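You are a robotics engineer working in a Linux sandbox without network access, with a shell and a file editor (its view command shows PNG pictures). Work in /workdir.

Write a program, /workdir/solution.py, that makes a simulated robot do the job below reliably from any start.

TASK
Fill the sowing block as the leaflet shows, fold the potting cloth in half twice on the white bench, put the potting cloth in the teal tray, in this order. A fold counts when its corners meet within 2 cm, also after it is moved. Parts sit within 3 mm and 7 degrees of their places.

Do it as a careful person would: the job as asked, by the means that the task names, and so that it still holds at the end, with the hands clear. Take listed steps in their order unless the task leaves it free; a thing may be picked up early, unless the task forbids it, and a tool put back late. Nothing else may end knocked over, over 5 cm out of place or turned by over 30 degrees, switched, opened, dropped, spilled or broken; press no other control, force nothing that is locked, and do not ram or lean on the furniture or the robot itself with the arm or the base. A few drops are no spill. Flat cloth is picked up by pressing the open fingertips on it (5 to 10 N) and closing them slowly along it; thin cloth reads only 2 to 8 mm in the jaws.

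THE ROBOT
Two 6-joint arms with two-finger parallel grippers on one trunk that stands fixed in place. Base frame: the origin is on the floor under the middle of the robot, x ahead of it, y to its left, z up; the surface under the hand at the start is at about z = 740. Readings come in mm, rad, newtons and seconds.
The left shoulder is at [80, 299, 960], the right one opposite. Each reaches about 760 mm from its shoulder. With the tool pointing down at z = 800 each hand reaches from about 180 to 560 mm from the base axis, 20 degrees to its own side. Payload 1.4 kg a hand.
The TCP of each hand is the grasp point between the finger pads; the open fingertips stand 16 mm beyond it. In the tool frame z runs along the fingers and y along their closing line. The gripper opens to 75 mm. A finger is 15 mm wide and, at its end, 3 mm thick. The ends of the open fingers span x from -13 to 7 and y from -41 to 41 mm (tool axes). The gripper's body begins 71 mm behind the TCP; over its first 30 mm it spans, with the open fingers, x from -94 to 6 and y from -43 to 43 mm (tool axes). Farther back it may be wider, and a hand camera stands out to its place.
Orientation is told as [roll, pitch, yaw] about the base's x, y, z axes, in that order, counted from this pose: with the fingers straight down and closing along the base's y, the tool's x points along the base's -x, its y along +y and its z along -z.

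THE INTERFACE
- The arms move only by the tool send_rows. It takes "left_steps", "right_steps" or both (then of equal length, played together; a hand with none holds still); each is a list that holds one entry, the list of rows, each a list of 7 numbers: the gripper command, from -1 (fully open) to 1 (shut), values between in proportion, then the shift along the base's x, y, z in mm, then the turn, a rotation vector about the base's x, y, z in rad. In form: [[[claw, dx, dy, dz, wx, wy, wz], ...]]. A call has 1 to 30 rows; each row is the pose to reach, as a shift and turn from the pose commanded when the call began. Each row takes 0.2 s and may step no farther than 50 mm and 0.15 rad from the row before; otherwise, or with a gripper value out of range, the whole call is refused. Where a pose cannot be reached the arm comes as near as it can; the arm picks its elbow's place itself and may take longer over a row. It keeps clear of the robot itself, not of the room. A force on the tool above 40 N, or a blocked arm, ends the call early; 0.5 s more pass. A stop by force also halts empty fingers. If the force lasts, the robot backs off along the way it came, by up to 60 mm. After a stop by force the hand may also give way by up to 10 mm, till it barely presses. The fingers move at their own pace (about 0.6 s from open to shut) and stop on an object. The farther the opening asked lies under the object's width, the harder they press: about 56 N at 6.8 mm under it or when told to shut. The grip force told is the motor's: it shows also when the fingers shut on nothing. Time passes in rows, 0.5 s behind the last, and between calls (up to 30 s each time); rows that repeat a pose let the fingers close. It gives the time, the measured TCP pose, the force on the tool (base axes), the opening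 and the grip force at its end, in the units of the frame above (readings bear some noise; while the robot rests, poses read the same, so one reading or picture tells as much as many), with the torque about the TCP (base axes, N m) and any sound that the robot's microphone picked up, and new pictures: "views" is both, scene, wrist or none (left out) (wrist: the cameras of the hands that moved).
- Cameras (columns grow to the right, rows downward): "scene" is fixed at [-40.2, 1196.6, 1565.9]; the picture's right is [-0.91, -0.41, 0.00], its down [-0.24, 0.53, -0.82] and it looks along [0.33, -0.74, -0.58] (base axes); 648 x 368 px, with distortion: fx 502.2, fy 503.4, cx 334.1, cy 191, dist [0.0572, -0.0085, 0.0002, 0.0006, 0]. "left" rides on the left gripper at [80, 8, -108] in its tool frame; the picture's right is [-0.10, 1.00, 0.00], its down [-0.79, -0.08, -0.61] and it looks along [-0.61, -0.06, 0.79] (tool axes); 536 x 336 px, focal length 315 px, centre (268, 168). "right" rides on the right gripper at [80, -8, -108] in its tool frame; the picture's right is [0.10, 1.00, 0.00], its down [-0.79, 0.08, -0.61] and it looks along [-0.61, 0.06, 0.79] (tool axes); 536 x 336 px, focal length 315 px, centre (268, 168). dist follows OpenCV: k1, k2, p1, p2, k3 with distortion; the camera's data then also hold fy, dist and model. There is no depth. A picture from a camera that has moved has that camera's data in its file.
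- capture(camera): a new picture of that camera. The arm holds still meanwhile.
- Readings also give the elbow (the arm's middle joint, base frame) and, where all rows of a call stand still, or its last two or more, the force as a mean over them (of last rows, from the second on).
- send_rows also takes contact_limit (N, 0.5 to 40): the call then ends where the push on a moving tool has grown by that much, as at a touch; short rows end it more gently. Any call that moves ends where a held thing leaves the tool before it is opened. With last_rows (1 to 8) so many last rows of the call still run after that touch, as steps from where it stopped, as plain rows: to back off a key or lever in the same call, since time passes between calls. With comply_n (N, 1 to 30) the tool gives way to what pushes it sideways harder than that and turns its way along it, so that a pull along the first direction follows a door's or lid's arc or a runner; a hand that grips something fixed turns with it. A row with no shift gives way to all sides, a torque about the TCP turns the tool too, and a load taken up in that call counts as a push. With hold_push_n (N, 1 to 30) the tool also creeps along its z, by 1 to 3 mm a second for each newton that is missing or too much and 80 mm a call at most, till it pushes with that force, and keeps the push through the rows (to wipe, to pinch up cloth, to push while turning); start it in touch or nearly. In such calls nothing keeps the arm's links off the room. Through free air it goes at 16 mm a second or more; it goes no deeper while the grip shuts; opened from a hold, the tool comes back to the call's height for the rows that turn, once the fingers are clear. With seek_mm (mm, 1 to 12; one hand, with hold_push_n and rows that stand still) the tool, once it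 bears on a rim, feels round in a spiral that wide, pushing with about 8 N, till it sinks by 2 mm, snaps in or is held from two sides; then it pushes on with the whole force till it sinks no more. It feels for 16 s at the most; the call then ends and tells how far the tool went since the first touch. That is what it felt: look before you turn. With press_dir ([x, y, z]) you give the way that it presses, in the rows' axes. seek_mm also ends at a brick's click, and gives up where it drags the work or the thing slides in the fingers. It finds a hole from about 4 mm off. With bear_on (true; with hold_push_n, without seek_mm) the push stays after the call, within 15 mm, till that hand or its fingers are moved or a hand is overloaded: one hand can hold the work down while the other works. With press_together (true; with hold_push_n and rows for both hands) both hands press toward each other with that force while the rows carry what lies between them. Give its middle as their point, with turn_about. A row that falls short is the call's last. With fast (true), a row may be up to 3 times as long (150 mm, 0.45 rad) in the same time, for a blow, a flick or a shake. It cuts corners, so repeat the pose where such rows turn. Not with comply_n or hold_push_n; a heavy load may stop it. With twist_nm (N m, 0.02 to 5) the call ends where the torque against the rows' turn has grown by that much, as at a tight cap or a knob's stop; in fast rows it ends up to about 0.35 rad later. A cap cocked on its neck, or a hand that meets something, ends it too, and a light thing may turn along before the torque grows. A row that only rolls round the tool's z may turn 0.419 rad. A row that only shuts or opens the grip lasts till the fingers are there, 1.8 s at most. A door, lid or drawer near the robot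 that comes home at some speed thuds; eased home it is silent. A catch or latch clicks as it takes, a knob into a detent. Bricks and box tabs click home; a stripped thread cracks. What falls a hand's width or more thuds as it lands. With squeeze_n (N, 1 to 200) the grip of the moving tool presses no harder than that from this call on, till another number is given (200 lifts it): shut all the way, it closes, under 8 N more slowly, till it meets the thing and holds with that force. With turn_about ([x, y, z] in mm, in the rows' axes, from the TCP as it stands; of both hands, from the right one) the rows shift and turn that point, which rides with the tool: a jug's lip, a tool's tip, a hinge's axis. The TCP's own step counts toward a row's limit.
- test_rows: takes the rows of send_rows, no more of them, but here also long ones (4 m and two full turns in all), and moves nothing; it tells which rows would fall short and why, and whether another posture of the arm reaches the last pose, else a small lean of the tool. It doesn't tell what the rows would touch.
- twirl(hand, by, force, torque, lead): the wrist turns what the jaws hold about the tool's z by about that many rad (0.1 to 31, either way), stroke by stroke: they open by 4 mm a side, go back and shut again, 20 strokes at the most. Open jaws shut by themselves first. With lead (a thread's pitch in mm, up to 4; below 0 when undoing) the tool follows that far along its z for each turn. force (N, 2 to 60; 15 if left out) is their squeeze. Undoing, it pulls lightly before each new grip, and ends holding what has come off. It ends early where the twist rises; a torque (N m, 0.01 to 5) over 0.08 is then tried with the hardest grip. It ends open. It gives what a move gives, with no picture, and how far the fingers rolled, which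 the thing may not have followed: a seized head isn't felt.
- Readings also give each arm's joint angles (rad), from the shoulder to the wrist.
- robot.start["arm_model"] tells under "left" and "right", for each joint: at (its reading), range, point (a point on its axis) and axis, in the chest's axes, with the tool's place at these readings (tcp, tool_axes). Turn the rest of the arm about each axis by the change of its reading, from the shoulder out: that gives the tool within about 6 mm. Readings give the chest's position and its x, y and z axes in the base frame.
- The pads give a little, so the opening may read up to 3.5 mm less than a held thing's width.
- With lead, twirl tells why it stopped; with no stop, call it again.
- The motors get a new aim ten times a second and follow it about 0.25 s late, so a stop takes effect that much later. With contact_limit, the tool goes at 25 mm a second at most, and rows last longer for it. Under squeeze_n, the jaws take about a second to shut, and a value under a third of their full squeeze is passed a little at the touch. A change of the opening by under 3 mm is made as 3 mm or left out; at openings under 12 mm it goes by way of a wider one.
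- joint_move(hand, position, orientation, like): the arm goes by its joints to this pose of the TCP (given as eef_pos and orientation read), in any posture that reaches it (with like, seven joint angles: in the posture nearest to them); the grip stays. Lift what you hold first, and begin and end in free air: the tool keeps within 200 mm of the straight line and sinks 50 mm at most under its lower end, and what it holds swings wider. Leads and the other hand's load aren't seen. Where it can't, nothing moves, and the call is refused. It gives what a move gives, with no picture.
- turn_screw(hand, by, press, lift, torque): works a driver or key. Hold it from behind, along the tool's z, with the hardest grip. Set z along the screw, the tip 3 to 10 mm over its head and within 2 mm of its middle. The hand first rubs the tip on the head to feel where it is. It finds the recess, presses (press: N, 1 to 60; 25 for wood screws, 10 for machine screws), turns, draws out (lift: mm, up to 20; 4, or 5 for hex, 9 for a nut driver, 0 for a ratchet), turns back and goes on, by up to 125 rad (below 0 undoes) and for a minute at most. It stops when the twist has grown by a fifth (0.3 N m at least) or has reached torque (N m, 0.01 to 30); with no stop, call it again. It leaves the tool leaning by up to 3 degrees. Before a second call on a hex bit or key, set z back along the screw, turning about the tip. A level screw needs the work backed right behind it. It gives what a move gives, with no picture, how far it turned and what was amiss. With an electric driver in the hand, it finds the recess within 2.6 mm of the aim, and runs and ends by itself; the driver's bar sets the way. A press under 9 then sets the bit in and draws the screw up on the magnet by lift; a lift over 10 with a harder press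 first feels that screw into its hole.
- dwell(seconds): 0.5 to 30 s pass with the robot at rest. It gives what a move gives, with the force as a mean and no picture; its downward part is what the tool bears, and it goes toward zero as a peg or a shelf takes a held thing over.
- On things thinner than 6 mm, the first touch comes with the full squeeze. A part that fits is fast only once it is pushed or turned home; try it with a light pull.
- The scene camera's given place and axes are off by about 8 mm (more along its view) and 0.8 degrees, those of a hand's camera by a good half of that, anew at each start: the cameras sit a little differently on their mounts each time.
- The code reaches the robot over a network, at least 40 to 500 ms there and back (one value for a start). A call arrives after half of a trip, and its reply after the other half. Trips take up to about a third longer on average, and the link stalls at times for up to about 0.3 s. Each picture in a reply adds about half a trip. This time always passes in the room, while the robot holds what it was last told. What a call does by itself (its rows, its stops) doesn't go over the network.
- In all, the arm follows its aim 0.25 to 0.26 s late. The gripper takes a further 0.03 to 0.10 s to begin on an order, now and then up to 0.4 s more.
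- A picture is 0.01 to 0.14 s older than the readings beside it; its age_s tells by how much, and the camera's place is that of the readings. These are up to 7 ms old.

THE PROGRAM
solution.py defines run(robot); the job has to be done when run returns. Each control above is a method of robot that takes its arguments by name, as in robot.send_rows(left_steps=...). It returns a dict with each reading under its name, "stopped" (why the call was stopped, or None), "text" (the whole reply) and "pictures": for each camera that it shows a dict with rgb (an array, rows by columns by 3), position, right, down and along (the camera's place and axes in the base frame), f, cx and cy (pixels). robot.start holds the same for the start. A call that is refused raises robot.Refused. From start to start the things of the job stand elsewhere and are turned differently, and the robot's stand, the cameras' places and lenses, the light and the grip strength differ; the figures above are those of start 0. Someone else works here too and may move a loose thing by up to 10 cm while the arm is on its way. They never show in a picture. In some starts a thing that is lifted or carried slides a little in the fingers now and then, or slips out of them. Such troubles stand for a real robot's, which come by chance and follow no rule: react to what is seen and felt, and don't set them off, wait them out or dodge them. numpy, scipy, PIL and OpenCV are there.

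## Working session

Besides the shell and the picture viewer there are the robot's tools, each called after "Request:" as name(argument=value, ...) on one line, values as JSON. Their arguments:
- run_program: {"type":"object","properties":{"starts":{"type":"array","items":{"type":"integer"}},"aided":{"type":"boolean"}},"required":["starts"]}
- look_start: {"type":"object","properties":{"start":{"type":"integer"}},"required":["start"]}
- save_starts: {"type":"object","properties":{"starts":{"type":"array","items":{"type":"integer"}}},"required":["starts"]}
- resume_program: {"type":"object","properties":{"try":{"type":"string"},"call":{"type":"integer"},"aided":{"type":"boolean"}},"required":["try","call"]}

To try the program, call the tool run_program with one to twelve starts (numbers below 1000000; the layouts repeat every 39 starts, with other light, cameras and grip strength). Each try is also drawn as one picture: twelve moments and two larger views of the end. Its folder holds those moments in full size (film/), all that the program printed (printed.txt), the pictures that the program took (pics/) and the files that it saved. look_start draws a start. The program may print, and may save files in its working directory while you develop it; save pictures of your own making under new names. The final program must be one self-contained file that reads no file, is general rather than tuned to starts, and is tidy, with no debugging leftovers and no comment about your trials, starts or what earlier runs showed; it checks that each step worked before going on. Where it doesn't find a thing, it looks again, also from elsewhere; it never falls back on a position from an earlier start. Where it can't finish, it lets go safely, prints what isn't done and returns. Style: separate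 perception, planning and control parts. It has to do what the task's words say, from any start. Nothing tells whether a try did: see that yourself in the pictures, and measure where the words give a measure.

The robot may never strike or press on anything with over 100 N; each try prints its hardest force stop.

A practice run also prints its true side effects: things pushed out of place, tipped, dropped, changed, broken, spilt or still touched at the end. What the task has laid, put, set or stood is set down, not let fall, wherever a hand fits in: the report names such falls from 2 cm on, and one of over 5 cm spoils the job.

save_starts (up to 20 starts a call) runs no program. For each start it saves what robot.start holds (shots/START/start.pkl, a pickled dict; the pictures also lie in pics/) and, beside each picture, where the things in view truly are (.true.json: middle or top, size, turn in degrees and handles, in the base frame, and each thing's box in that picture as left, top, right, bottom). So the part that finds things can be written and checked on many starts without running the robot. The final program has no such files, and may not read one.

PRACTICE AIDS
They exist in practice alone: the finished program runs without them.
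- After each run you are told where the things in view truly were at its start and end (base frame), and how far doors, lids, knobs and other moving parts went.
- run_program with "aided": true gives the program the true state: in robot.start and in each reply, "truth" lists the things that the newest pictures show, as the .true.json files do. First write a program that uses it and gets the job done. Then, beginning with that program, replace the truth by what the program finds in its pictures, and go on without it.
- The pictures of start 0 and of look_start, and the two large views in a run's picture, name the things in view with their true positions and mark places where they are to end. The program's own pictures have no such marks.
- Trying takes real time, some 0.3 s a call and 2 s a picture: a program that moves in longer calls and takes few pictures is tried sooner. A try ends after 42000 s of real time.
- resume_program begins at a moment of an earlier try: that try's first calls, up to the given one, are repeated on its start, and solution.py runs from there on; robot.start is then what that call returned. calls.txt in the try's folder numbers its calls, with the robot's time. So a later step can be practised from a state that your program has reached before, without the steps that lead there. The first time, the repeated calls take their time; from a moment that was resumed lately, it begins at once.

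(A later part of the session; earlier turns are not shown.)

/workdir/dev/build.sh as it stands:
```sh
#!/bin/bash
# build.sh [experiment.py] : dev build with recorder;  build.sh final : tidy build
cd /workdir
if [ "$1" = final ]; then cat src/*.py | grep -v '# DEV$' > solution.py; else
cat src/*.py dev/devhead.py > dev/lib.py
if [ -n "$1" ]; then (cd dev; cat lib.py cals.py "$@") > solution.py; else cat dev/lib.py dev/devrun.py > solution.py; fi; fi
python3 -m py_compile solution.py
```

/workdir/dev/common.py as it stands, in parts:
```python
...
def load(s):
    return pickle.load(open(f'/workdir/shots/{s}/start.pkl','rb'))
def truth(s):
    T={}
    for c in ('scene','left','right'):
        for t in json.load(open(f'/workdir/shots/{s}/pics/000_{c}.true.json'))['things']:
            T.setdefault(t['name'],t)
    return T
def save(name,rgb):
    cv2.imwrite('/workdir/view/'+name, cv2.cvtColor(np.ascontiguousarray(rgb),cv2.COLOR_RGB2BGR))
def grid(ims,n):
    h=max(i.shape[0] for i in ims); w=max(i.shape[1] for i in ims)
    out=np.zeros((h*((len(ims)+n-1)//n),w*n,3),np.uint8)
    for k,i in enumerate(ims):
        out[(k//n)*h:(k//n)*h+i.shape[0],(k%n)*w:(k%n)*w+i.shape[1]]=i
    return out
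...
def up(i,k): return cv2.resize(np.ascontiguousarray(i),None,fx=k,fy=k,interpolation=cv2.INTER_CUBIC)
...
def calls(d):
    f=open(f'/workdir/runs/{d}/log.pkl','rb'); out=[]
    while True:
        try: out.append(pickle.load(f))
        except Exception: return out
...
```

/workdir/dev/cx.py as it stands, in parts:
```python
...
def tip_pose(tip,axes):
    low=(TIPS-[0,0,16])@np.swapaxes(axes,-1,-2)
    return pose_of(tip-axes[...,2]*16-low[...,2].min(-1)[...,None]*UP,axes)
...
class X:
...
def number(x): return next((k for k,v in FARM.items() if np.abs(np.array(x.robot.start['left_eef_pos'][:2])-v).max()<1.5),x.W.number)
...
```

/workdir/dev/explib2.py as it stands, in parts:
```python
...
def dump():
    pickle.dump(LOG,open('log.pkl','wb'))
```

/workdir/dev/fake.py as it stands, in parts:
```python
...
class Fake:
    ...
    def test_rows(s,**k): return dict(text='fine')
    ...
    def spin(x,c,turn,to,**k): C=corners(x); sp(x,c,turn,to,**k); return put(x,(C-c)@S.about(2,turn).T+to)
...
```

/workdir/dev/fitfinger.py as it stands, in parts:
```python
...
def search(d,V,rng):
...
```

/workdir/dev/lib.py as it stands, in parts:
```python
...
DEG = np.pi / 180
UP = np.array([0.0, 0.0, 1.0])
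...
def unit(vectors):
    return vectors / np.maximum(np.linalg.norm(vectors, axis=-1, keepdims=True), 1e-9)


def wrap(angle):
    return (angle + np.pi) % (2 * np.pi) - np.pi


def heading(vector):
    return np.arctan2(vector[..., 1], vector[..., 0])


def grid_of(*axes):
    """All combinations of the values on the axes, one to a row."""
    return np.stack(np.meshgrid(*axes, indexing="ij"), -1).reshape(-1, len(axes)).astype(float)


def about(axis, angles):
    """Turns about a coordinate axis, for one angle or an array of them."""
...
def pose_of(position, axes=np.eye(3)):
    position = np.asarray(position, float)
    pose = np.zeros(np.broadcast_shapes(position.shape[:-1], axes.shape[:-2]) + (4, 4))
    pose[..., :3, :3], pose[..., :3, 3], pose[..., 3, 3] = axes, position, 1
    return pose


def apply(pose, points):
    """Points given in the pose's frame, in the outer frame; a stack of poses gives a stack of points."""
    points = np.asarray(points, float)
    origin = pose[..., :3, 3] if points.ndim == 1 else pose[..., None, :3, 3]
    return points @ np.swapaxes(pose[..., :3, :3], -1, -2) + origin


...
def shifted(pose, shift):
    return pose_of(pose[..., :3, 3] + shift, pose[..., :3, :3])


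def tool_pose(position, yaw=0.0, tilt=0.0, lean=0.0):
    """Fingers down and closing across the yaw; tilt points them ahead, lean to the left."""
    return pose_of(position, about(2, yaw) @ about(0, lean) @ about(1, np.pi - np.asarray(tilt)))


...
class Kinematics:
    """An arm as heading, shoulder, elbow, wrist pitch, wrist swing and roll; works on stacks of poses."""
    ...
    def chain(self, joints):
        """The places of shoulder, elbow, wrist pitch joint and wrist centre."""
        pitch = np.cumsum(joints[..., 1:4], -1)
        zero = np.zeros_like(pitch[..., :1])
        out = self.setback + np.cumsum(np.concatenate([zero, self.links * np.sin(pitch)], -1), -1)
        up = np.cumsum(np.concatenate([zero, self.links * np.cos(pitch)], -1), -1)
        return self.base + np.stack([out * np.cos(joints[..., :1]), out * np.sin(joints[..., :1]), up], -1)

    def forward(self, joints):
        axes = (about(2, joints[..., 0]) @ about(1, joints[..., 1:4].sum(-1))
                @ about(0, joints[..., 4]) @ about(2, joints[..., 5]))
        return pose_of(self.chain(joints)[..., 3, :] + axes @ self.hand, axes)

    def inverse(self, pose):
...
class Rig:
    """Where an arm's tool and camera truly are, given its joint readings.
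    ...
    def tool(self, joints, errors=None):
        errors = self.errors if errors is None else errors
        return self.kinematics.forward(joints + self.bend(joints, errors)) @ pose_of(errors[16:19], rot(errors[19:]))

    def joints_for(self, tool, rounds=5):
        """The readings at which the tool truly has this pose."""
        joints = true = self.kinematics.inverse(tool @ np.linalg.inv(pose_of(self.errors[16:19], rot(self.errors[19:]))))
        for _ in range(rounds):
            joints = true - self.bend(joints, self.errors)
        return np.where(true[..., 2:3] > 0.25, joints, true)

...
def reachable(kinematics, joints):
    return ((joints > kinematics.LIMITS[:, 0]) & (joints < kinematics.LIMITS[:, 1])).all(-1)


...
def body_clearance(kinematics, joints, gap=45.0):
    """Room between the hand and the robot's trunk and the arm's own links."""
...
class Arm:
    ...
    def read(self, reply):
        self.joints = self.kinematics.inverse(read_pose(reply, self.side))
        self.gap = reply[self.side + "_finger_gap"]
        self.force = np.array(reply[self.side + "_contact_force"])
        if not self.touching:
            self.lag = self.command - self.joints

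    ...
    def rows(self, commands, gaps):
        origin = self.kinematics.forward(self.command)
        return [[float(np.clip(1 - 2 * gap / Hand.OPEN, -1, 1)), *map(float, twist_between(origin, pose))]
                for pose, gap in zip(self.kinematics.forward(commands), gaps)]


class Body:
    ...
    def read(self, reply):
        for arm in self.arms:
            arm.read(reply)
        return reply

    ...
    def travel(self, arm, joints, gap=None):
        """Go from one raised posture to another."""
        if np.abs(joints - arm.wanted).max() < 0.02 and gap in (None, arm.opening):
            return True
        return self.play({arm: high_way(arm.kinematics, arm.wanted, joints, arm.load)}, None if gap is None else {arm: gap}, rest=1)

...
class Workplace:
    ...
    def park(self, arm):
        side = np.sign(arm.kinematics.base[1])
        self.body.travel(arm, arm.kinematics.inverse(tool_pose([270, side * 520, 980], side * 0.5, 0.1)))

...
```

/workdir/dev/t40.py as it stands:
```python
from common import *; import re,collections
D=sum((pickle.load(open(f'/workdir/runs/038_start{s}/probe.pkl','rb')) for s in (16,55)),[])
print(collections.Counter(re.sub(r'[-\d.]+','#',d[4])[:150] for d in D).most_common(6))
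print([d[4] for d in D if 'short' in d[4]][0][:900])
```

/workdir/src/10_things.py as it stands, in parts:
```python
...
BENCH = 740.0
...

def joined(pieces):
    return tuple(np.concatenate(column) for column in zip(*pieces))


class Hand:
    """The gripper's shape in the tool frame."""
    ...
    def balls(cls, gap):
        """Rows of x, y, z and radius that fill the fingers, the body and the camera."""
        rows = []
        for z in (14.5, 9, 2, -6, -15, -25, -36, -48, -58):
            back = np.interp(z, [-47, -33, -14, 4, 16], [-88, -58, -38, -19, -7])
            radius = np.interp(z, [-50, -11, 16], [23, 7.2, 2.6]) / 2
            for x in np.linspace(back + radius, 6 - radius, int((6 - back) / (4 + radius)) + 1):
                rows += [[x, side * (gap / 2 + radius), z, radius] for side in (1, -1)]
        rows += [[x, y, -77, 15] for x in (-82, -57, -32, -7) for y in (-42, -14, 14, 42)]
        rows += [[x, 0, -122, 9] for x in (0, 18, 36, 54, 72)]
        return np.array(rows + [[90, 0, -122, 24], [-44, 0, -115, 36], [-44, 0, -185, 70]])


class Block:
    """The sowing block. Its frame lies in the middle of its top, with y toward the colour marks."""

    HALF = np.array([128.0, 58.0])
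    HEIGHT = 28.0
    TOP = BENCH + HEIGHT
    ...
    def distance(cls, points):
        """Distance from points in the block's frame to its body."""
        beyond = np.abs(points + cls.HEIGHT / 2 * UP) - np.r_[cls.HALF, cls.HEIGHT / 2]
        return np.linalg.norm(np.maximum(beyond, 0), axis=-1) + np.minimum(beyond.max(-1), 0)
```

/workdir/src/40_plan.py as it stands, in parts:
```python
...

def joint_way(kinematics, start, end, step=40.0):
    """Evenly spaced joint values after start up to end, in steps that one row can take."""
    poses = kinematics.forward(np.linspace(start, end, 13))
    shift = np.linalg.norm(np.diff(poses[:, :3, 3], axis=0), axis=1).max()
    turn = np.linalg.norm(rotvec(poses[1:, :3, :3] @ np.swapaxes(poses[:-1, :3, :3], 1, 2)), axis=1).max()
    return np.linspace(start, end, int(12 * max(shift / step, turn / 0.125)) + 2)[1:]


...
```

```bash
cd /workdir/dev && cat >> t40.py <<'EOF'
import lib as S
st=load(16); K=[S.Kinematics(st,s) for s in ('left','right')]
ok=[np.linalg.norm(K[0].chain(d[2])[:,3]-K[1].chain(d[3])[:,3],axis=1).min() for d in D if 'short' not in d[4]]
print(np.percentile(ok,[0,5,25,50]).round(), collections.Counter(d[0] for d in D))
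for d in [d for d in D if 'short' in d[4]][:12]: print(d[0],len(d[1]),d[4][:60],np.linalg.norm(K[0].chain(d[2])[:,3]-K[1].chain(d[3])[:,3],axis=1)[[0,-1]].round())
EOF
python3 t40.py | tail -13; grep -h "STOP" ../runs/03*/log.txt | grep -i "other arm" | cut -c1-260 | head -5
```

```text
[ 15.  82. 131. 166.] Counter({1: 318, 0: 202})
1 27 right hand would fall short: row 22 (row 22: the arm would m [240.  91.]
1 27 right hand would fall short: row 26 (row 26: the arm would m [248. 121.]
0 27 left hand would fall short: row 25 (row 25: the arm would me [277. 108.]
1 27 left hand would fall short: row 28 (row 28: the arm would me [288. 119.]
0 27 left hand would fall short: row 13 (row 13: the arm would me [200.  34.]
1 27 right hand would fall short: row 27 (row 27: the arm would m [288. 119.]
0 27 left hand would fall short: row 26 (row 26: the arm would me [280. 111.]
0 27 left hand would fall short: row 26 (row 26: the arm would me [289. 120.]
0 27 right hand would fall short: row 27 (row 27: the arm would m [280. 111.]
0 27 left hand would fall short: row 28 (row 28: the arm would me [294. 125.]
1 27 left hand would fall short: row 29 (row 29: the arm would me [301. 134.]
1 27 left hand would fall short: row 27 (row 27: the arm would me [285. 116.]
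[73 116s] STOP stopped in row 7 (left hand): the arm was blocked (hand on the other arm); the commanded pose is now the measured one
[74 117s] STOP ['left (row 1: the arm would meet the other arm; short by 7.0 mm and 0.052 rad)']
[75 118s] STOP ['left (row 1: the arm would meet the other arm; short by 4.0 mm and 0.017 rad)']
[76 120s] STOP ['left (row 9: the arm would meet the other arm; short by 6.0 mm and 0.035 rad)']
[77 121s] STOP ['left (row 1: the arm would meet the other arm; short by 6.0 mm and 0.017 rad)']
```

```bash
cd /workdir && cat > dev/x8.py <<'EOF'
def run(robot):
    x=X(robot); L,R=x.L,x.R; rng=np.random.default_rng(number(x)); out=[]; U=rng.uniform; x.W.park(R); moves=0
    good=lambda arm,q:(reachable(arm.kinematics,q)&(body_clearance(arm.kinematics,q)>10)).all()
    while moves<36:
        kind=rng.choice(3,p=[.5,.4,.1]); c=np.array([U(270,480),U(-100,80),rng.choice([850,870,930])]); a=[U(0,95),U(-45,45),U(-45,45)][kind]*DEG; F=about(2,a)
        def axes(i,s):
            own=[(U(-8,28),U(0,44)),(U(8,44),U(8,44)),(U(-36,-12),U(-36,-12))][kind][i]
            return F@about(1,-(rng.random()<.6)*U(-30,40)*DEG)@tool_pose(np.zeros(3),[-90,-90*s,90*s][kind]*DEG,own*DEG)[:3,:3]
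        q=L.kinematics.inverse(tip_pose(c,axes(0,1)))
        if not good(L,q): continue
        x.B.travel(L,q,48.); moves+=1; n=0
        for _ in range(60):
            S=np.arange([320,250,250][kind],20,-6.5)[:28]; Q=R.kinematics.inverse(tip_pose(c-F[:,1]*S[:,None]+F[:,0]*U(-20,20),np.tile(axes(1,-1),(len(S),1,1))))
            if n>=9 or not good(R,Q): continue
            q=np.r_[np.linspace(R.command,Q[0],4)[1:-1],Q]; n+=1
            try: t=x.robot.robot.test_rows(right_steps=[R.rows(q,[48]*len(q))])['text']
            except x.robot.Refused as e: t='REFUSED '+str(e)
            out.append((kind,S,L.joints,q,t))
    pickle.dump(out,open('probe.pkl','wb'))
EOF
dev/build.sh cx.py x8.py
```

```text
(no output)
```

Request:
run_program(starts=[16], aided=true)

```text
start 16: the program ran to its end; ended at 112 s after 286 calls; force stops 0; side effects: none; picture: runs/039_start16/film.png
truly, at the start (base frame, mm): sowing block middle [499.0, 247.0, 754.0], turned -96.0 degrees; red seed tube middle [197.0, 170.0, 769.0], turned -68.0 degrees; yellow seed tube middle [308.0, 392.0, 769.0], turned 50.0 degrees; blue seed tube middle [356.0, 390.0, 769.0], turned -172.0 degrees; green seed tube middle [210.0, 452.0, 769.0], turned -107.0 degrees; purple seed tube middle [184.0, 294.0, 769.0], turned -54.0 degrees; soil tamper middle [307.0, 143.0, 775.0], turned 129.0 degrees; dust blower middle [359.0, 301.0, 782.0], turned -43.0 degrees; leaf brush middle [221.0, 356.0, 781.0], turned 102.0 degrees; dropper bottle middle [277.0, 293.0, 780.0], turned -9.0 degrees; seedling dibber middle [312.0, 219.0, 784.0], turned -116.0 degrees; potting cloth middle [379.0, -95.0, 741.0], its own corners [[187.0, 54.0, 742.0], [221.0, -268.0, 741.0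], [562.0, -238.0, 741.0], [528.0, 84.0, 741.0]], 100% lying open; white bench top [498.0, -50.0, 740.0], turned -90.0 degrees; teal tray top [497.0, -458.0, 744.0], turned -101.0 degrees
truly, at the end (base frame, mm): sowing block middle [499.0, 247.0, 754.0], turned -96.0 degrees; red seed tube middle [197.0, 170.0, 769.0], turned -68.0 degrees; yellow seed tube middle [308.0, 392.0, 769.0], turned 50.0 degrees; blue seed tube middle [356.0, 390.0, 769.0], turned -172.0 degrees; green seed tube middle [210.0, 452.0, 769.0], turned -107.0 degrees; purple seed tube middle [184.0, 294.0, 769.0], turned -54.0 degrees; soil tamper middle [307.0, 143.0, 775.0], turned 129.0 degrees; dust blower middle [359.0, 301.0, 782.0], turned -43.0 degrees; leaf brush middle [221.0, 356.0, 781.0], turned 102.0 degrees; dropper bottle middle [277.0, 293.0, 780.0], turned -9.0 degrees; seedling dibber middle [312.0, 219.0, 784.0], turned -116.0 degrees; potting cloth middle [379.0, -95.0, 741.0], its own corners [[187.0, 54.0, 742.0], [221.0, -268.0, 741.0], [562.0, -238.0, 741.0], [528.0, 84.0, 741.0]], 100% lying open; white bench top [498.0, -50.0, 740.0], turned -90.0 degrees; teal tray top [497.0, -458.0, 744.0], turned -101.0 degrees; teal tray middle [497.0, -458.0, 752.0], turned -101.0 degrees; sowing leaflet middle [720.0, 210.0, 873.0], turned -87.0 degrees
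```

```bash
cd /workdir/dev && cat > t40.py <<'EOF'
from common import *; import re,collections,lib as S
D=pickle.load(open(f'/workdir/runs/039_start16/probe.pkl','rb')); st=load(16); K=[S.Kinematics(st,s) for s in ('left','right')]
print(collections.Counter(re.sub(r'(#, )+','',re.sub(r'[-\d.]+','#',d[4]))[:80] for d in D).most_common(6))
B=[]
for kind,Sp,ql,q,t in D:
    m=re.search(r'\(row (\d+): the arm would meet the other',t)
    if m and int(m.group(1))>3: k=int(m.group(1))-1; B.append((kind,ql,(q[k]+q[k-1])/2))
for kind in range(3):
    w=[np.linalg.norm(K[0].chain(b[1])[3]-K[1].chain(b[2])[3]) for b in B if b[0]==kind]; print(kind,len(w),w and np.percentile(w,[0,10,50,90,100]).round())
pickle.dump((B,[(d[2],d[3][-1]) for d in D if 'short' not in d[4]]),open('armarm.pkl','wb'))
EOF
python3 t40.py
```

```text
[('every row is in reach', 161), ('right hand would fall short: row # (row #: the arm would meet the other arm; sho', 86), ("right hand would fall short: row # (row #: the arm would meet the robot's body; ", 2)]
0 51 [105. 129. 140. 168. 187.]
1 35 [122. 125. 131. 146. 155.]
2 0 []
```

```bash
cd /workdir/dev && cat > t41.py <<'EOF'
from common import *; import lib as S; from lib import *
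B,F=pickle.load(open('armarm.pkl','rb')); st=load(16); K=[S.Kinematics(st,s) for s in ('left','right')]
QL=np.array([b[1] for b in B]+[f[0] for f in F]); QR=np.array([b[2] for b in B]+[f[1] for f in F]); n=len(B); print(K[0].links)
def balls(k,q,p):
    ch=k.chain(q); T=k.forward(q); A=about(2,q[:,0])@about(1,q[:,1:4].sum(1))
    hand=np.array([[-79,y,-85] for y in (-30,30)]+[[90,0,-122],[-44,0,-115],[-44,0,-166]])
    c=np.concatenate([apply(T,hand),ch[:,2:3],(ch[:,2:3]+ch[:,3:4])/2,ch[:,2:3]*.75+ch[:,1:2]*.25,ch[:,2:3]*.5+ch[:,1:2]*.5,(ch[:,3]+A[...,0]*p[7])[:,None]],1)
    return c,np.array([p[0],p[0],p[1],p[2],p[3],p[4],p[5],p[6],p[6],p[8]])
def clear(p,who=False):
    (a,r),(b,_)=balls(K[0],QL,p),balls(K[1],QR,p); d=np.linalg.norm(a[:,:,None]-b[:,None],axis=3)-r[:,None]-r
    return [np.unravel_index(e.argmin(),e.shape) for e in d] if who else d.min((1,2))
p0=np.array([22,28,40,55,50,45,42,0,30.])
for s in (-30,30):
    p0[7]=s; f=least_squares(lambda p:np.r_[clear(p)[:n],np.minimum(clear(p)[n:],0),(p-p0)*.05],p0,loss='soft_l1',f_scale=3); c=clear(f.x)
    import collections; print(f.x.round(),np.percentile(c[:n],[0,5,25,50,75,95,100]).round(),np.sort(c[n:])[:5].round(),collections.Counter(tuple(sorted(map(int,w))) for w in clear(f.x,1)[:n]).most_common(7))
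EOF
python3 t41.py
```

```text
[263.96 252.22  73.98]
[  4.   5.  28.  66.  65.  45.  36. -81.  -3.] [-29. -11.  -3.   1.   7.  13.  23.] [-8. -5. -4. -4. -3.] [((4, 4), 45), ((5, 9), 18), ((4, 9), 13), ((5, 5), 6), ((7, 9), 1), ((0, 1), 1), ((4, 5), 1)]
[ 4.  5. 22. 66. 22. 41. 68. 30. 30.] [-27.  -9.  -3.   0.   8.  20.  23.] [-6. -6. -5. -4. -3.] [((4, 4), 67), ((4, 7), 18), ((0, 1), 1)]
```

```bash
cd /workdir/dev && cat > t41.py <<'EOF'
from common import *; import lib as S; from lib import *
B,F=pickle.load(open('armarm.pkl','rb')); st=load(16); K=[S.Kinematics(st,s) for s in ('left','right')]
QL=np.array([b[1] for b in B]+[f[0] for f in F]); QR=np.array([b[2] for b in B]+[f[1] for f in F]); n=len(B)
def frames(k,q):
    ch=k.chain(q); A=about(2,q[:,0])@about(1,q[:,1:4].sum(1)); Fo=about(2,q[:,0])@about(1,q[:,1:3].sum(1))
    return [pose_of(ch[:,2],Fo),pose_of(ch[:,3],A),pose_of(ch[:,3],A@about(0,q[:,4])),k.forward(q)]
FR=[frames(K[0],QL),frames(K[1],QR)]
def clear(p,links):
    p=p.reshape(-1,4); a,b=(np.stack([apply(fr[l],r[:3]) for l,r in zip(links,p)],1) for fr in FR); r=p[:,3]
    return (np.linalg.norm(a[:,:,None]-b[:,None],axis=3)-r[:,None]-r).min((1,2))
rng=np.random.default_rng(0)
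for links in ((1,1,2),(0,1,1,2),(1,1,2,3)):
    best=[]
    for _ in range(14):
        p0=np.array([[*(rng.normal(0,25,3)+([-44,0,-120] if l==3 else 0)),45] for l in links]).ravel()
        f=least_squares(lambda p:np.r_[clear(p,links)[:n],np.minimum(clear(p,links)[n:],0),(p-p0)*.01],p0,loss='soft_l1',f_scale=3,max_nfev=60); best.append((f.cost,f.x))
    for cost,p in sorted(best,key=lambda b:b[0])[:2]: c=clear(p,links); print(links,round(cost),p.round().astype(int).reshape(-1,4).tolist(),np.percentile(c[:n],[0,5,50,95,100]).round(),np.sort(c[n:])[:2].round())
EOF
python3 t41.py
```

```text
(1, 1, 2) 433 [[-53, -3, -17, 43], [-7, -3, -75, 56], [5, 4, 40, 51]] [-8. -6. -0.  9. 15.] [-4. -2.]
(1, 1, 2) 433 [[-4, -2, -69, 55], [-54, -1, -14, 41], [-63, -31, 42, 10]] [-8. -6. -0.  7. 15.] [-4. -1.]
(0, 1, 1, 2) 326 [[-9, -13, -17, 60], [-79, -35, -37, 17], [11, 13, -37, 31], [-54, -1, 0, 39]] [-6. -5. -0.  6. 10.] [-2. -2.]
(0, 1, 1, 2) 362 [[-30, -16, -19, 68], [-1, 0, -54, 47], [-57, -3, -10, 40], [4, -20, -25, 25]] [-7. -5. -0.  6. 10.] [-3. -2.]
(1, 1, 2, 3) 409 [[1, -1, -55, 52], [30, -32, -108, 66], [-54, -2, -1, 40], [-42, -26, -108, 31]] [-6. -5. -0.  7. 12.] [-4. -1.]
(1, 1, 2, 3) 446 [[-2, -2, -65, 53], [-56, -1, -5, 39], [6, 7, -35, 25], [-2, -4, -124, 24]] [-8. -7. -0.  8. 15.] [-3. -2.]
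```

```bash
cd /workdir/dev && cat > t42.py <<'EOF'
from common import *
for s in range(39):
    T=truth(s); c=T['potting cloth']; C=np.array(c['own_corners']); b=T.get('sowing block'); t=T.get('teal tray'); l=T.get('sowing leaflet'); w=T['white bench']
    f=lambda t,k:'%d,%d/%d'%(t.get('middle',t.get('top'))[0],t.get('middle',t.get('top'))[1],t['yaw']) if t else '-'
    print(s,'e%d/%d'%(w['top'][0]-345,w['yaw']),'c%d,%d/%d'%(*C.mean(0)[:2],np.degrees(np.arctan2(*(C[2]+C[3]-C[0]-C[1])[1::-1]))),'b',f(b,0),'t',f(t,0),'l',f(l,0))
print([truth(s).get('sowing leaflet') for s in range(39) if 'sowing leaflet' in truth(s)][0], w, t)
EOF
python3 t42.py
```

```text
Traceback (most recent call last):
  File "/workdir/dev/t42.py", line 5, in <module>
    print(s,'e%d/%d'%(w['top'][0]-345,w['yaw']),'c%d,%d/%d'%(*C.mean(0)[:2],np.degrees(np.arctan2(*(C[2]+C[3]-C[0]-C[1])[1::-1]))),'b',f(b,0),'t',f(t,0),'l',f(l,0))
                                                                                                                                       ~^^^^^
  File "/workdir/dev/t42.py", line 4, in <lambda>
    f=lambda t,k:'%d,%d/%d'%(t.get('middle',t.get('top'))[0],t.get('middle',t.get('top'))[1],t['yaw']) if t else '-'
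                             ~~~~~~~~~~~~~~~~~~~~~~~~~~~~^^^
TypeError: 'NoneType' object is not subscriptable
```

```bash
cd /workdir/dev && python3 - <<'EOF'
from common import *
T=truth(0)
for k in ('sowing block','teal tray','white bench','sowing leaflet'): print({a:b for a,b in T.get(k,{}).items() if a!='box'})
print([s for s in range(39) if 'teal tray' not in truth(s)],[s for s in range(39) if 'sowing leaflet' not in truth(s)],[s for s in range(39) if 'sowing block' not in truth(s)])
EOF
```

```text
{'name': 'sowing block', 'centre': [530.0, 283.0, 754.0], 'size': [256.0, 116.0, 28.0], 'yaw': -99.0, 'tilt': 0, 'foot_top_z': [740.0, 768.0]}
{}
{'name': 'white bench', 'top': [498.0, 0.0, 740.0], 'size': [1290.0, 690.0], 'yaw': -90.0}
{}
[0, 7, 8, 14, 15, 18, 21, 28, 34] [0, 1, 2, 3, 4, 5, 6, 7, 8, 9, 10, 11, 12, 13, 15, 16, 17, 19, 20, 21, 22, 23, 25, 26, 27, 28, 29, 30, 31, 32, 33, 35, 36, 37, 38] []
```

```bash
cd /workdir/dev && cat > t42.py <<'EOF'
from common import *; import glob
X={}
for d in glob.glob('/workdir/runs/0[23]*_start*'):
    s=int(d.split('start')[1])%39
    if not d.split('/')[-1].startswith(('02','030','031','032')): continue
    for c in calls(d.split('/')[-1])[:90]:
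        for t in c[2].get('truth',[]): X.setdefault(s,{}).setdefault(t['name'],t)
L={}
for s in range(39):
    T={**X.get(s,{}),**truth(s)}; c=T['potting cloth']; C=np.array(c['own_corners']); b=T.get('sowing block'); t=T.get('teal tray'); l=T.get('sowing leaflet'); w=T['white bench']
    g=lambda t:[*t.get('centre',t.get('top'))[:2],t['yaw']] if t else None
    f=lambda t:'%d,%d/%d'%tuple(g(t)) if t else '-'
    print(s,'e%d'%(w['top'][0]-345),'c%d,%d/%d'%(*C.mean(0)[:2],np.degrees(np.arctan2(*(C[2]+C[3]-C[0]-C[1])[1::-1]))),'b',f(b),'t',f(t),'l',f(l)); L[s]=dict(edge=w['top'][0]-345,C=C,block=g(b),tray=g(t),leaflet=g(l))
pickle.dump(L,open('layouts.pkl','wb')); print(truth(14)['sowing leaflet'], truth(1)['teal tray'])
EOF
python3 t42.py
```

```text
0 e153 c413,-23/4 b 530,283/-99 t - l -
1 e203 c398,-79/-5 b 525,223/-90 t 492,-460/-71 l -
2 e303 c533,22/1 b 602,335/-88 t 562,-343/-69 l 851,305/-89
3 e253 c517,-127/2 b 620,237/-78 t 581,-505/-109 l -
4 e303 c547,-34/5 b 640,317/103 t 618,-393/-75 l 879,316/-91
5 e253 c528,-88/0 b 552,247/-92 t 561,-403/-100 l -
6 e153 c363,-40/0 b 507,291/82 t 467,-382/-116 l 704,209/-89
7 e253 c527,-109/-2 b 617,266/-76 t 419,-475/-95 l 825,170/-92
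8 e253 c494,0/0 b 572,481/84 t - l -
9 e153 c411,19/0 b 547,344/-95 t 490,-358/-101 l -
10 e303 c579,-87/1 b 654,307/-89 t 594,-419/-84 l 836,200/-92
11 e253 c452,-92/2 b 598,337/-72 t 582,-432/-78 l 817,310/-92
12 e303 c527,-100/4 b 676,299/-73 t 624,-404/-89 l 882,267/-90
13 e303 c557,-48/4 b 623,280/-88 t 611,-352/-95 l 821,377/-95
14 e203 c414,-29/0 b 530,311/97 t 449,-399/-76 l 745,326/-91
15 e203 c475,-66/0 b 513,250/-90 t - l -
16 e153 c374,-92/5 b 499,247/-96 t 497,-458/-101 l 720,210/-87
17 e253 c506,6/-3 b 620,345/-100 t 577,-361/-120 l -
18 e203 c413,-88/0 b 513,250/-90 t - l 744,192/-92
19 e303 c519,-46/-2 b 643,310/-115 t 565,-404/-120 l -
20 e253 c492,-38/2 b 619,312/-78 t 443,-328/-88 l -
21 e253 c450,-38/-4 b 612,335/-94 t - l -
22 e153 c399,-30/2 b 524,335/-103 t 417,-391/-106 l -
23 e303 c569,-96/3 b 634,317/-136 t 640,-447/-96 l 882,250/-90
24 e153 c421,-38/0 b 531,337/89 t 399,-340/-90 l 726,252/-91
25 e203 c473,-95/0 b 549,258/-95 t 503,-412/-76 l -
26 e303 c555,13/3 b 670,392/-77 t 475,-295/-91 l -
27 e203 c397,37/1 b 557,412/93 t 436,-298/-105 l -
28 e203 c452,29/2 b 558,395/-99 t - l -
29 e253 c455,-22/4 b 637,342/97 t 571,-371/-63 l -
30 e203 c469,-83/9 b 552,238/-86 t 526,-365/-91 l 782,161/-90
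31 e253 c499,-33/1 b 596,343/101 t 477,-388/-67 l -
32 e253 c505,-26/1 b 576,399/-85 t 563,-353/-95 l -
33 e203 c464,-93/0 b 576,253/-86 t 389,-402/-95 l -
34 e203 c465,-91/1 b 552,298/-108 t - l 771,245/-90
35 e303 c498,-102/2 b 615,282/-87 t 642,-395/-97 l -
36 e153 c366,-90/3 b 524,271/-84 t 344,-428/-83 l 720,267/-87
37 e203 c441,-90/3 b 576,251/-100 t 513,-425/-58 l -
38 e253 c483,-27/1 b 637,417/-99 t 565,-406/-94 l -
{'name': 'sowing leaflet', 'centre': [745.0, 326.0, 873.0], 'size': [420.0, 193.0, 265.0], 'yaw': -91.0, 'tilt': 0, 'foot_top_z': [740.0, 1005.0], 'box': [49, 67, 272, 284]} {'name': 'teal tray', 'top': [492.0, -460.0, 744.0], 'size': [214.0, 234.0], 'yaw': -71.0}
```

```bash
cd /workdir/dev && sed -n 1,22p t38.py | cut -c1-220; cat > t43.py <<'EOF'
from common import *; import lib as S
ims=[]
for run in ('022_start10','022_start6'):
    L=calls(run); lf=[t for c in L[:90] for t in c[2].get('truth',[]) if t['name']=='sowing leaflet'][0]; print(lf)
    P=[p for c in L[:120] for k,p in c[2].get('pictures',{}).items() if k=='right']; box=np.array(lf['centre'])+S.grid_of([-210,210],[-96,96],[-133])@S.about(2,lf['yaw']*S.DEG).T
    def pr(p): d=box-p['position']; return np.c_[d@p['right'],d@p['down']]/(d@p['along'])[:,None]*p['f']+[p['cx'],p['cy']]
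    P.sort(key=lambda p:np.abs(pr(p)-[268,200]).clip(0,400).sum())
    for p in P[:2]:
        im=p['rgb'].copy()
        for u in pr(p): cv2.circle(im,tuple(int(v) for v in u.clip(-999,999)),4,(255,0,0),-1)
        ims.append(im[::-1,::-1])
save('a.png',grid(ims,2))
EOF
python3 t43.py
```

```text
from common import *
from lib import *
import glob,os
def views(run,upto=10**9,sides=('left','right')):
    L=calls(run); st=L[0][2]; c=pickle.load(open(f'/workdir/runs/{run}/cal.pkl','rb')); rigs={}
    for s in sides: rigs[s]=Rig(st,s); rigs[s].errors,rigs[s].mount=c['rigs'][s]
    last=st
    for i,(name,k,r) in enumerate(L[:upto]):
        if 'left_eef_pos' in r: last=r
        for s in sides:
            if name in('start','capture') and s in r['pictures']: yield i,s,View(r['pictures'][s],rigs[s],rigs[s].kinematics.inverse(read_pose(last,s)),last[s+'_finger_gap'])
if __name__=='__main__':
  ims=[]
  for run in ['022_start12','022_start13','022_start16','033_start11','035_start55','035_start94']:
    if not os.path.exists(f'/workdir/runs/{run}/cal.pkl'): continue
    C=np.array(truth(int(run.split('start')[1]))['potting cloth']['own_corners']); c=C.mean(0); ey=unit(C[0]+C[3]-C[1]-C[2])*[1,1,0]; ex=np.cross(ey,UP)
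    g=grid_of(np.arange(200,-200,-1),np.arange(200,-200,-1)); P=(c+g[:,:1]*ex+g[:,1:]*ey).reshape(400,400,3); num=0; den=1e-3
    for i,s,v in views(run,48):
        px=v.project(P); w=(sample(v.free,px)>.99)*(300/np.linalg.norm(P-v.camera[:3,3],axis=2))**4; num=num+w*soft(sample(v.red,px),.05,.38); den=den+w
    m=num/den; ims.append(label(np.dstack([m*255,m*255,np.where(den<.01,128,m*255)]).astype(np.uint8),run))
    f=lambda a:np.round(a[:60].sum(0)+140-171.5).astype(int)[50:351:30]; h=lambda a:np.round(a[:60].sum(0)+140-162).astype(int)[50:351:30]
    print(run,'far',f(m),'near',f(m[::-1]),'\n  left',h(m.T),'right',h(m.T[::-1]))
{'name': 'sowing leaflet', 'centre': [836.0, 200.0, 873.0], 'size': [420.0, 193.0, 265.0], 'yaw': -92.0, 'tilt': 0, 'foot_top_z': [740.0, 1005.0]}
{'name': 'sowing leaflet', 'centre': [704.0, 209.0, 873.0], 'size': [420.0, 193.0, 265.0], 'yaw': -89.0, 'tilt': 0, 'foot_top_z': [740.0, 1005.0]}
```

View /workdir/view/a.png

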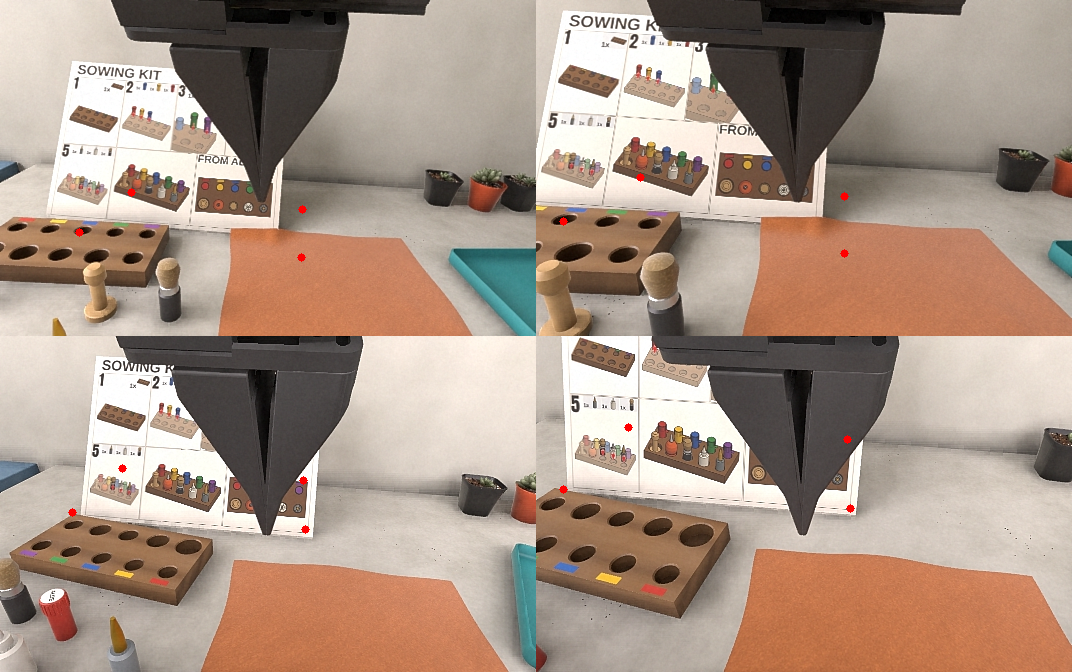

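```bash
cd /workdir
python3 - <<'EOF'
import re
p='/workdir/src/10_things.py'; s=open(p).read()
s=s.replace('''        return np.array(rows + [[90, 0, -122, 24], [-44, 0, -115, 36], [-44, 0, -185, 70]])
''','''        return np.array(rows + [[90, 0, -122, 24], [-44, 0, -115, 36], [-44, 0, -185, 70]])

    @classmethod
    def on_tips(cls, tips, axes):
        """Tool poses with the fingers' ends over the given points and their lowest corner at that height."""
        corners = apply(pose_of(np.zeros(3), axes), grid_of([-5.2, 5.9], [-4, 4], [0]))
        return pose_of(tips - axes[..., 2] * cls.TIP - corners[..., 2].min(-1)[..., None] * UP, axes)
''')
s=s.replace('''def joined(pieces):''','''def box_distance(points, half):
    """Distance from points to a box around the origin; below zero inside."""
    beyond = np.abs(points) - half
    return np.linalg.norm(np.maximum(beyond, 0), axis=-1) + np.minimum(beyond.max(-1), 0)


def joined(pieces):''')
s=s.replace('''        beyond = np.abs(points + cls.HEIGHT / 2 * UP) - np.r_[cls.HALF, cls.HEIGHT / 2]
        return np.linalg.norm(np.maximum(beyond, 0), axis=-1) + np.minimum(beyond.max(-1), 0)
''','''        return box_distance(points + cls.HEIGHT / 2 * UP, np.r_[cls.HALF, cls.HEIGHT / 2])


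class Cloth:
    """The potting cloth, by half its size: open, folded once and folded twice. Folds lie at -x of its frame."""

    TOP = BENCH + 1
    OPEN, STRIP, PACKET = np.array([171.0, 162.0]), np.array([84.0, 162.0]), np.array([81.0, 85.0])


class Tray:
    """The teal tray. Its frame lies on the bench under its middle."""

    INNER = np.array([107.0, 117.0])
    OUTER = INNER + 4
    FLOOR, RIM = BENCH + 4, BENCH + 25
''')
open(p,'w').write(s)
p='/workdir/src/40_plan.py'; s=open(p).read()
s=s.replace('''def joint_way(''','''def arm_balls(kinematics, joints):
    """Centres and radii of balls that cover the forearm, the wrist, the hand and its camera."""
    hand = np.array([[-44, 0, -126, 48], [-79, 30, -85, 22], [-79, -30, -85, 22], [-9, 55, -80, 18], [-9, -55, -80, 18],
                     [90, 0, -122, 22], [45, 0, -122, 10], [-20, 0, -35, 32]])
    chain = kinematics.chain(joints)
    wrist = pose_of(chain[..., 3, :], about(2, joints[..., 0]) @ about(1, joints[..., 1:4].sum(-1)))
    forearm = chain[..., 2:3, :] + np.array([[0], [0.25], [0.5], [0.75]]) * (chain[..., 1:2, :] - chain[..., 2:3, :])
    centres = np.concatenate([apply(kinematics.forward(joints), hand[:, :3]), apply(wrist, [[-55, 0, -10]]), forearm], -2)
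    return centres, np.r_[hand[:, 3], 43, 57, 42, 42, 42]


def room_between(one, other):
    """Room between two sets of balls."""
    apart = np.linalg.norm(one[0][..., :, None, :] - other[0][..., None, :, :], axis=-1)
    return (apart - one[1][:, None] - other[1]).min((-1, -2))


def joint_way(''')
open(p,'w').write(s)
EOF
cat > src/46_folds.py <<'EOF'


# ======================================================================================================
# Planning: work on the cloth
# ======================================================================================================

def frame_at(position, yaw):
    """A level pose on the open cloth's top."""
    position = np.asarray(position, float)
    return pose_of(np.concatenate([position[..., :2], np.full(position.shape[:-1] + (1,), Cloth.TOP)], -1), about(2, yaw))


def border_of(low, high, count=7):
    """Points around a level rectangle."""
    points = grid_of(np.linspace(low[0], high[0], count), np.linspace(low[1], high[1], count), [0])
    return points[(np.isin(points[:, 0], (low[0], high[0]))) | np.isin(points[:, 1], (low[1], high[1]))]


class Site:
    """The bench's front edge and the things around the cloth: the filled block, the tray and the leaflet behind the block."""

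    def __init__(self, edge, block, tray):
        self.edge, self.tray = edge, tray
        leaning = pose_of([block[0, 3] + 80, 0, BENCH], about(1, 20 * DEG)) @ pose_of([100, 330, 100])
        self.boxes = {"block": (block, np.r_[Block.HALF, 72]), "tray": (tray, np.r_[Tray.OUTER, Tray.RIM - BENCH]),
                      "leaflet": (leaning, np.array([100, 400, 200]))}

    def room(self, points, names=None):
        distances = [box_distance(apply(np.linalg.inv(pose), points), half)
                     for name, (pose, half) in self.boxes.items() if names is None or name in names]
        return np.minimum.reduce(distances)

    def strains(self, rig, tools, gap, names=None):
        """How far tool poses go past the comfortable limits of an arm and its surroundings; 2 is too far."""
        kinematics, joints = rig.kinematics, rig.joints_for(tools, 1)
        miss = np.linalg.norm(rig.tool(joints)[..., :3, 3] - tools[..., :3, 3], axis=-1)
        past = np.maximum(kinematics.LIMITS[:, 0] + [0.05, 0.05, 0.2, 0.05, 0.05, 0.07] - joints, joints - kinematics.LIMITS[:, 1] + 0.06)
        balls = Hand.balls(gap)
        balls = balls[balls[:, 2] < -10][::3]
        centres = apply(tools, balls[:, :3])
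        room = np.minimum(self.room(centres, names), centres[..., 2] - BENCH + 6) - balls[:, 3]
        others = np.stack([(miss - 4) / 3, (14 - body_clearance(kinematics, joints, gap)) / 4, (12 - room.min(-1)) / 4], -1)
        return np.maximum(np.concatenate([past / [0.02, 0.02, 0.08, 0.025, 0.02, 0.025], others], -1), 0), joints


def best_values(rate, seeds, steps):
    """Least squares over stacked trials; rate gives strains and dislikes. Returns values and their worst strain."""
    def misses(trials):
        return np.concatenate([part.reshape(len(trials), -1) for part in rate(trials)], 1)

    def slopes(values):
        table = misses(values + np.r_[np.zeros((1, len(steps))), np.diag(steps * 0.02)])
        return (table[1:] - table[0]).T / (steps * 0.02)

    fits = [least_squares(lambda values: misses(values[None])[0], seed, slopes, x_scale=steps, max_nfev=40, ftol=1e-3) for seed in seeds]
    values = min(fits, key=lambda fit: fit.cost).x
    return values, rate(values[None])[0].max()


class Fold:
    """Both hands pinch up a ridge across the cloth, lift it till the two halves hang, and lay these down trailing.

    The ridge's frame has y along the ridge and x toward the half that ends on top. The values of a plan are the
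    place and yaw of that frame at the end and, for both hands, the tilt along the ridge at the pinch and
    afterwards, and the lean toward the trailing cloth when lifted, at touchdown and at the end.
    """

    SKIM, RELEASE = 50.0, 35.0

    def __init__(self, site, rigs, spots, facings, gaps, trailing, half):
        self.site, self.rigs, self.gaps, self.half = site, rigs, gaps, half
        along = unit(np.cross(spots[0] - spots[1], UP))
        self.ridge = frame_at(np.mean(spots, 0), heading(along * np.sign(along @ trailing)))
        self.offsets = apply(np.linalg.inv(self.ridge), spots)[:, 1]
        self.yaws = np.sign(self.offsets) * facings * 90 * DEG
        hang = half[0] - 24
        high, slope = hang + 45, 20 + (hang - 47) / np.tan(37 * DEG)
        self.touchdown = slope + self.SKIM + 10
        # Share of the way to the laying frame, x in it, height, step apart, share of the second tilt and of the three leans.
        self.stations = np.array([
            [0, 0, 110, 40, 0, 0, 0, 0], [0, 0, 45, 0, 0, 0, 0, 0], [0, 0, 0, 0, 0, 0, 0, 0], [0, 0, high, 0, 0.2, 1, 0, 0],
            [1, self.touchdown, high, 0, 1, 0, 1, 0], [1, self.touchdown, hang + 10, 0, 1, 0, 1, 0],
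            [1, slope + self.SKIM, hang - 20, 0, 1, 0, 0.9, 0.1], [1, slope, hang - 25, 0, 1, 0, 0.7, 0.3],
            [1, 20, 22, 0, 1, 0, 0, 1], [1, 0, 8, 0, 1, 0, 0, 1]])

    def between(self, first, counts):
        """So many stations on each leg from the given station on."""
        legs = zip(self.stations[first:], self.stations[first + 1:], counts)
        return np.concatenate([np.linspace(start, end, count + 1)[1:] for start, end, count in legs])

    def frames(self, values, stations):
        start, share = np.r_[self.ridge[:2, 3], heading(self.ridge[:3, 0])], stations[:, 0]
        end = values[..., None, :3] + about(2, values[..., 2])[..., None, :, 0] * (stations[:, 1] / np.maximum(share, 1e-9))[:, None]
        turn = wrap(end[..., 2] - start[2])
        frames = frame_at(start + (end - start) * share[:, None], start[2] + turn * share)
        return shifted(frames, stations[:, 2:3] * UP)

    def tools(self, values, stations):
        frames, courses = self.frames(values, stations), []
        for hand, (offset, yaw) in enumerate(zip(self.offsets, self.yaws)):
            tilts, leans = values[..., 3 + hand:7:2], values[..., 7 + hand::2]
            tilt = tilts[..., :1] + (tilts[..., 1:] - tilts[..., :1]) * stations[:, 4]
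            axes = frames[..., :3, :3] @ about(1, -leans @ stations[:, 5:].T) @ about(2, yaw) @ about(1, np.pi - tilt)
            tips = frames[..., :3, 3] + frames[..., :3, 1] * (offset + np.sign(offset) * stations[:, 3:4])
            courses.append(Hand.on_tips(tips, axes))
        return courses

    def leaving(self, tool):
        """The way out of the laid cloth: back along the fingers, then up."""
        back = tool @ pose_of([0, 0, -self.RELEASE])
        return np.stack([back, shifted(back, 85 * UP)], -3)

    def strains(self, values):
        stations = np.r_[self.stations[:1], self.between(0, (1, 1, 2, 5, 1, 1, 1, 2, 1))]
        parts, balls = [], []
        for rig, gap, tools in zip(self.rigs, self.gaps, self.tools(values, stations)):
            strains, joints = self.site.strains(rig, np.concatenate([tools, self.leaving(tools[:, -1])], 1), gap)
            parts.append(strains)
            balls.append(arm_balls(rig.kinematics, joints))
        frames, width = self.frames(values, stations), self.half[1]
        hanging = apply(frames[:, 4:10], grid_of([0], np.linspace(-width, width, 7), [35 - self.stations[3, 2]]))
        swept = apply(frames[:, -1], border_of([-10, -width], [self.touchdown + 15, width], 9))
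        laid = apply(frames[:, -1], border_of([-10, -width], [self.half[0] - 10, width], 2))
        cloth = [(18 - room_between(*balls)) / 4, (25 - self.site.room(hanging, ("block", "leaflet"))) / 10,
                 (6 - self.site.room(swept)) / 12, (self.site.edge + 4 - laid[..., 0]) / 8, (self.site.edge - 10 - swept[..., 0]) / 25]
        return np.concatenate([np.maximum(part, 0).reshape(len(values), -1) for part in parts + cloth], 1)

    def plan(self, liked, leeway, steadiness):
        """The values nearest to the liked ones that the arms can carry out; steadiness is the leeway between the two tilts."""
        def rate(values):
            return self.strains(values), np.c_[(values - liked) / leeway, (values[:, 5:7] - values[:, 3:5]) / steadiness]

        self.values, strain = best_values(rate, liked + leeway * np.array([[0], [0.7], [-0.7]]), leeway)
        return strain


def first_fold(site, rigs, cloth):
    """Across the open cloth's middle, with the far half ending below and the strip pointing away from the robot."""
    spots = apply(cloth, [[0, 130, 0], [0, -130, 0]])
    fold = Fold(site, rigs, spots, np.array([-1, 1]), (48, 48), -cloth[:3, 0], Cloth.OPEN)
    liked = np.r_[max(site.edge + 165, 410), cloth[1, 3] + 75, np.array([-92, 12, 12, 12, 12, 0, 0, 0, 0, 15, 15]) * DEG]
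    return fold, fold.plan(liked, np.r_[25, 60, np.array([9, 10, 10, 15, 15, 15, 15, 15, 15, 20, 20]) * DEG], 10 * DEG)


def second_fold(site, rigs, strip, spots):
    """Across the strip's middle, laid toward the robot."""
    fold = Fold(site, rigs, spots, np.array([-1, -1]), (56, 48), strip[:3, 1], 2 * Cloth.PACKET / [1, 2])
    liked = np.r_[max(site.edge + 30, 310), strip[1, 3], np.array([0, 24, 24, 24, 24, 0, 0, 0, 0, 36, 36]) * DEG]
    return fold, fold.plan(liked, np.r_[40, 40, np.array([20, 6, 6, 8, 8, 15, 15, 15, 15, 8, 8]) * DEG], 3 * DEG)
EOF
dev/build.sh cx.py x8.py; cd dev && cat > t44.py <<'EOF'
from common import *; from lib import *; import time,sys
LAY=pickle.load(open('layouts.pkl','rb'))
def site_of(l):
    c=l['C'].mean(0); t=l['tray'] or [c[0],c[1]-320,-90]
    return Site(l['edge'],pose_of([*l['block'][:2],Block.TOP],about(2,l['block'][2]*DEG)),pose_of([*t[:2],BENCH],about(2,t[2]*DEG)))
f=lambda v:' '.join('%d'%round(a) for a in np.r_[v[:2],v[2:]/DEG])
if __name__=='__main__':
  for s in map(int,sys.argv[1:]) if sys.argv[1:] else range(39):
    l=LAY[s]; st=load(s); rigs=[Rig(st,a) for a in ('left','right')]; C=l['C']; c=C.mean(0); c[0]=min(c[0],max(490,l['edge']+180)); t=time.time()
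    cloth=frame_at(c,heading(C[0]+C[3]-C[1]-C[2])-90*DEG); site=site_of(l); F,s1=first_fold(site,rigs,cloth)
    strip=frame_at(F.values,F.values[2])@pose_of([72,0,0]); G,s2=second_fold(site,rigs,strip,apply(strip,[[-58,0,0],[72,0,0]]))
    print(s,l['edge'],'%.1f'%s1,f(F.values),'| %.1f'%s2,f(G.values[[0,1,2,3,4,11,12]]),'%.0fs'%(time.time()-t))
EOF
python3 t44.py 0 2 3 8 10 12 16 17 26 27 30 36
```

```text
0 153.0 0.1 419 33 -102 10 14 8 17 1 0 10 -6 8 -16 | 0.0 305 -34 2 24 24 36 36 3s
2 303.0 1.0 485 50 -99 14 1 16 19 1 -5 10 -20 15 -37 | 0.1 321 -16 1 23 25 36 36 3s
3 253.0 0.3 445 -33 -102 17 14 19 16 -10 -2 19 -5 19 -16 | 0.2 318 -98 13 25 24 37 33 2s
8 253.0 0.7 435 44 -98 13 2 13 13 -1 -3 10 -14 17 -29 | 0.0 305 -26 2 24 24 36 36 2s
10 303.0 0.5 477 10 -94 14 20 17 26 -7 -5 22 -7 15 -22 | 0.1 320 -50 3 25 24 36 35 2s
12 303.0 0.5 476 1 -94 15 19 18 26 -7 -4 23 -7 15 -20 | 0.1 323 -61 5 25 24 36 35 2s
16 153.0 0.2 409 6 -103 9 16 5 19 0 0 15 -4 18 -7 | 0.4 307 -48 4 21 25 36 33 2s
17 253.0 0.9 439 42 -100 13 -7 15 10 -2 1 6 -19 15 -33 | 0.0 305 -28 2 24 24 36 36 2s
26 303.0 0.8 479 58 -96 14 7 16 23 0 -7 11 -17 15 -35 | 0.1 320 -16 2 24 24 36 36 2s
27 203.0 0.5 402 69 -103 7 -13 3 2 0 6 4 -11 14 -31 | 0.1 303 0 0 24 24 36 36 3s
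30 203.0 0.1 409 10 -104 9 15 6 16 -3 -2 13 -2 21 -10 | 0.2 307 -48 4 24 23 36 34 2s
36 153.0 0.1 416 1 -103 10 16 8 18 0 0 15 -2 19 -9 | 0.2 310 -54 2 25 24 36 34 3s
```

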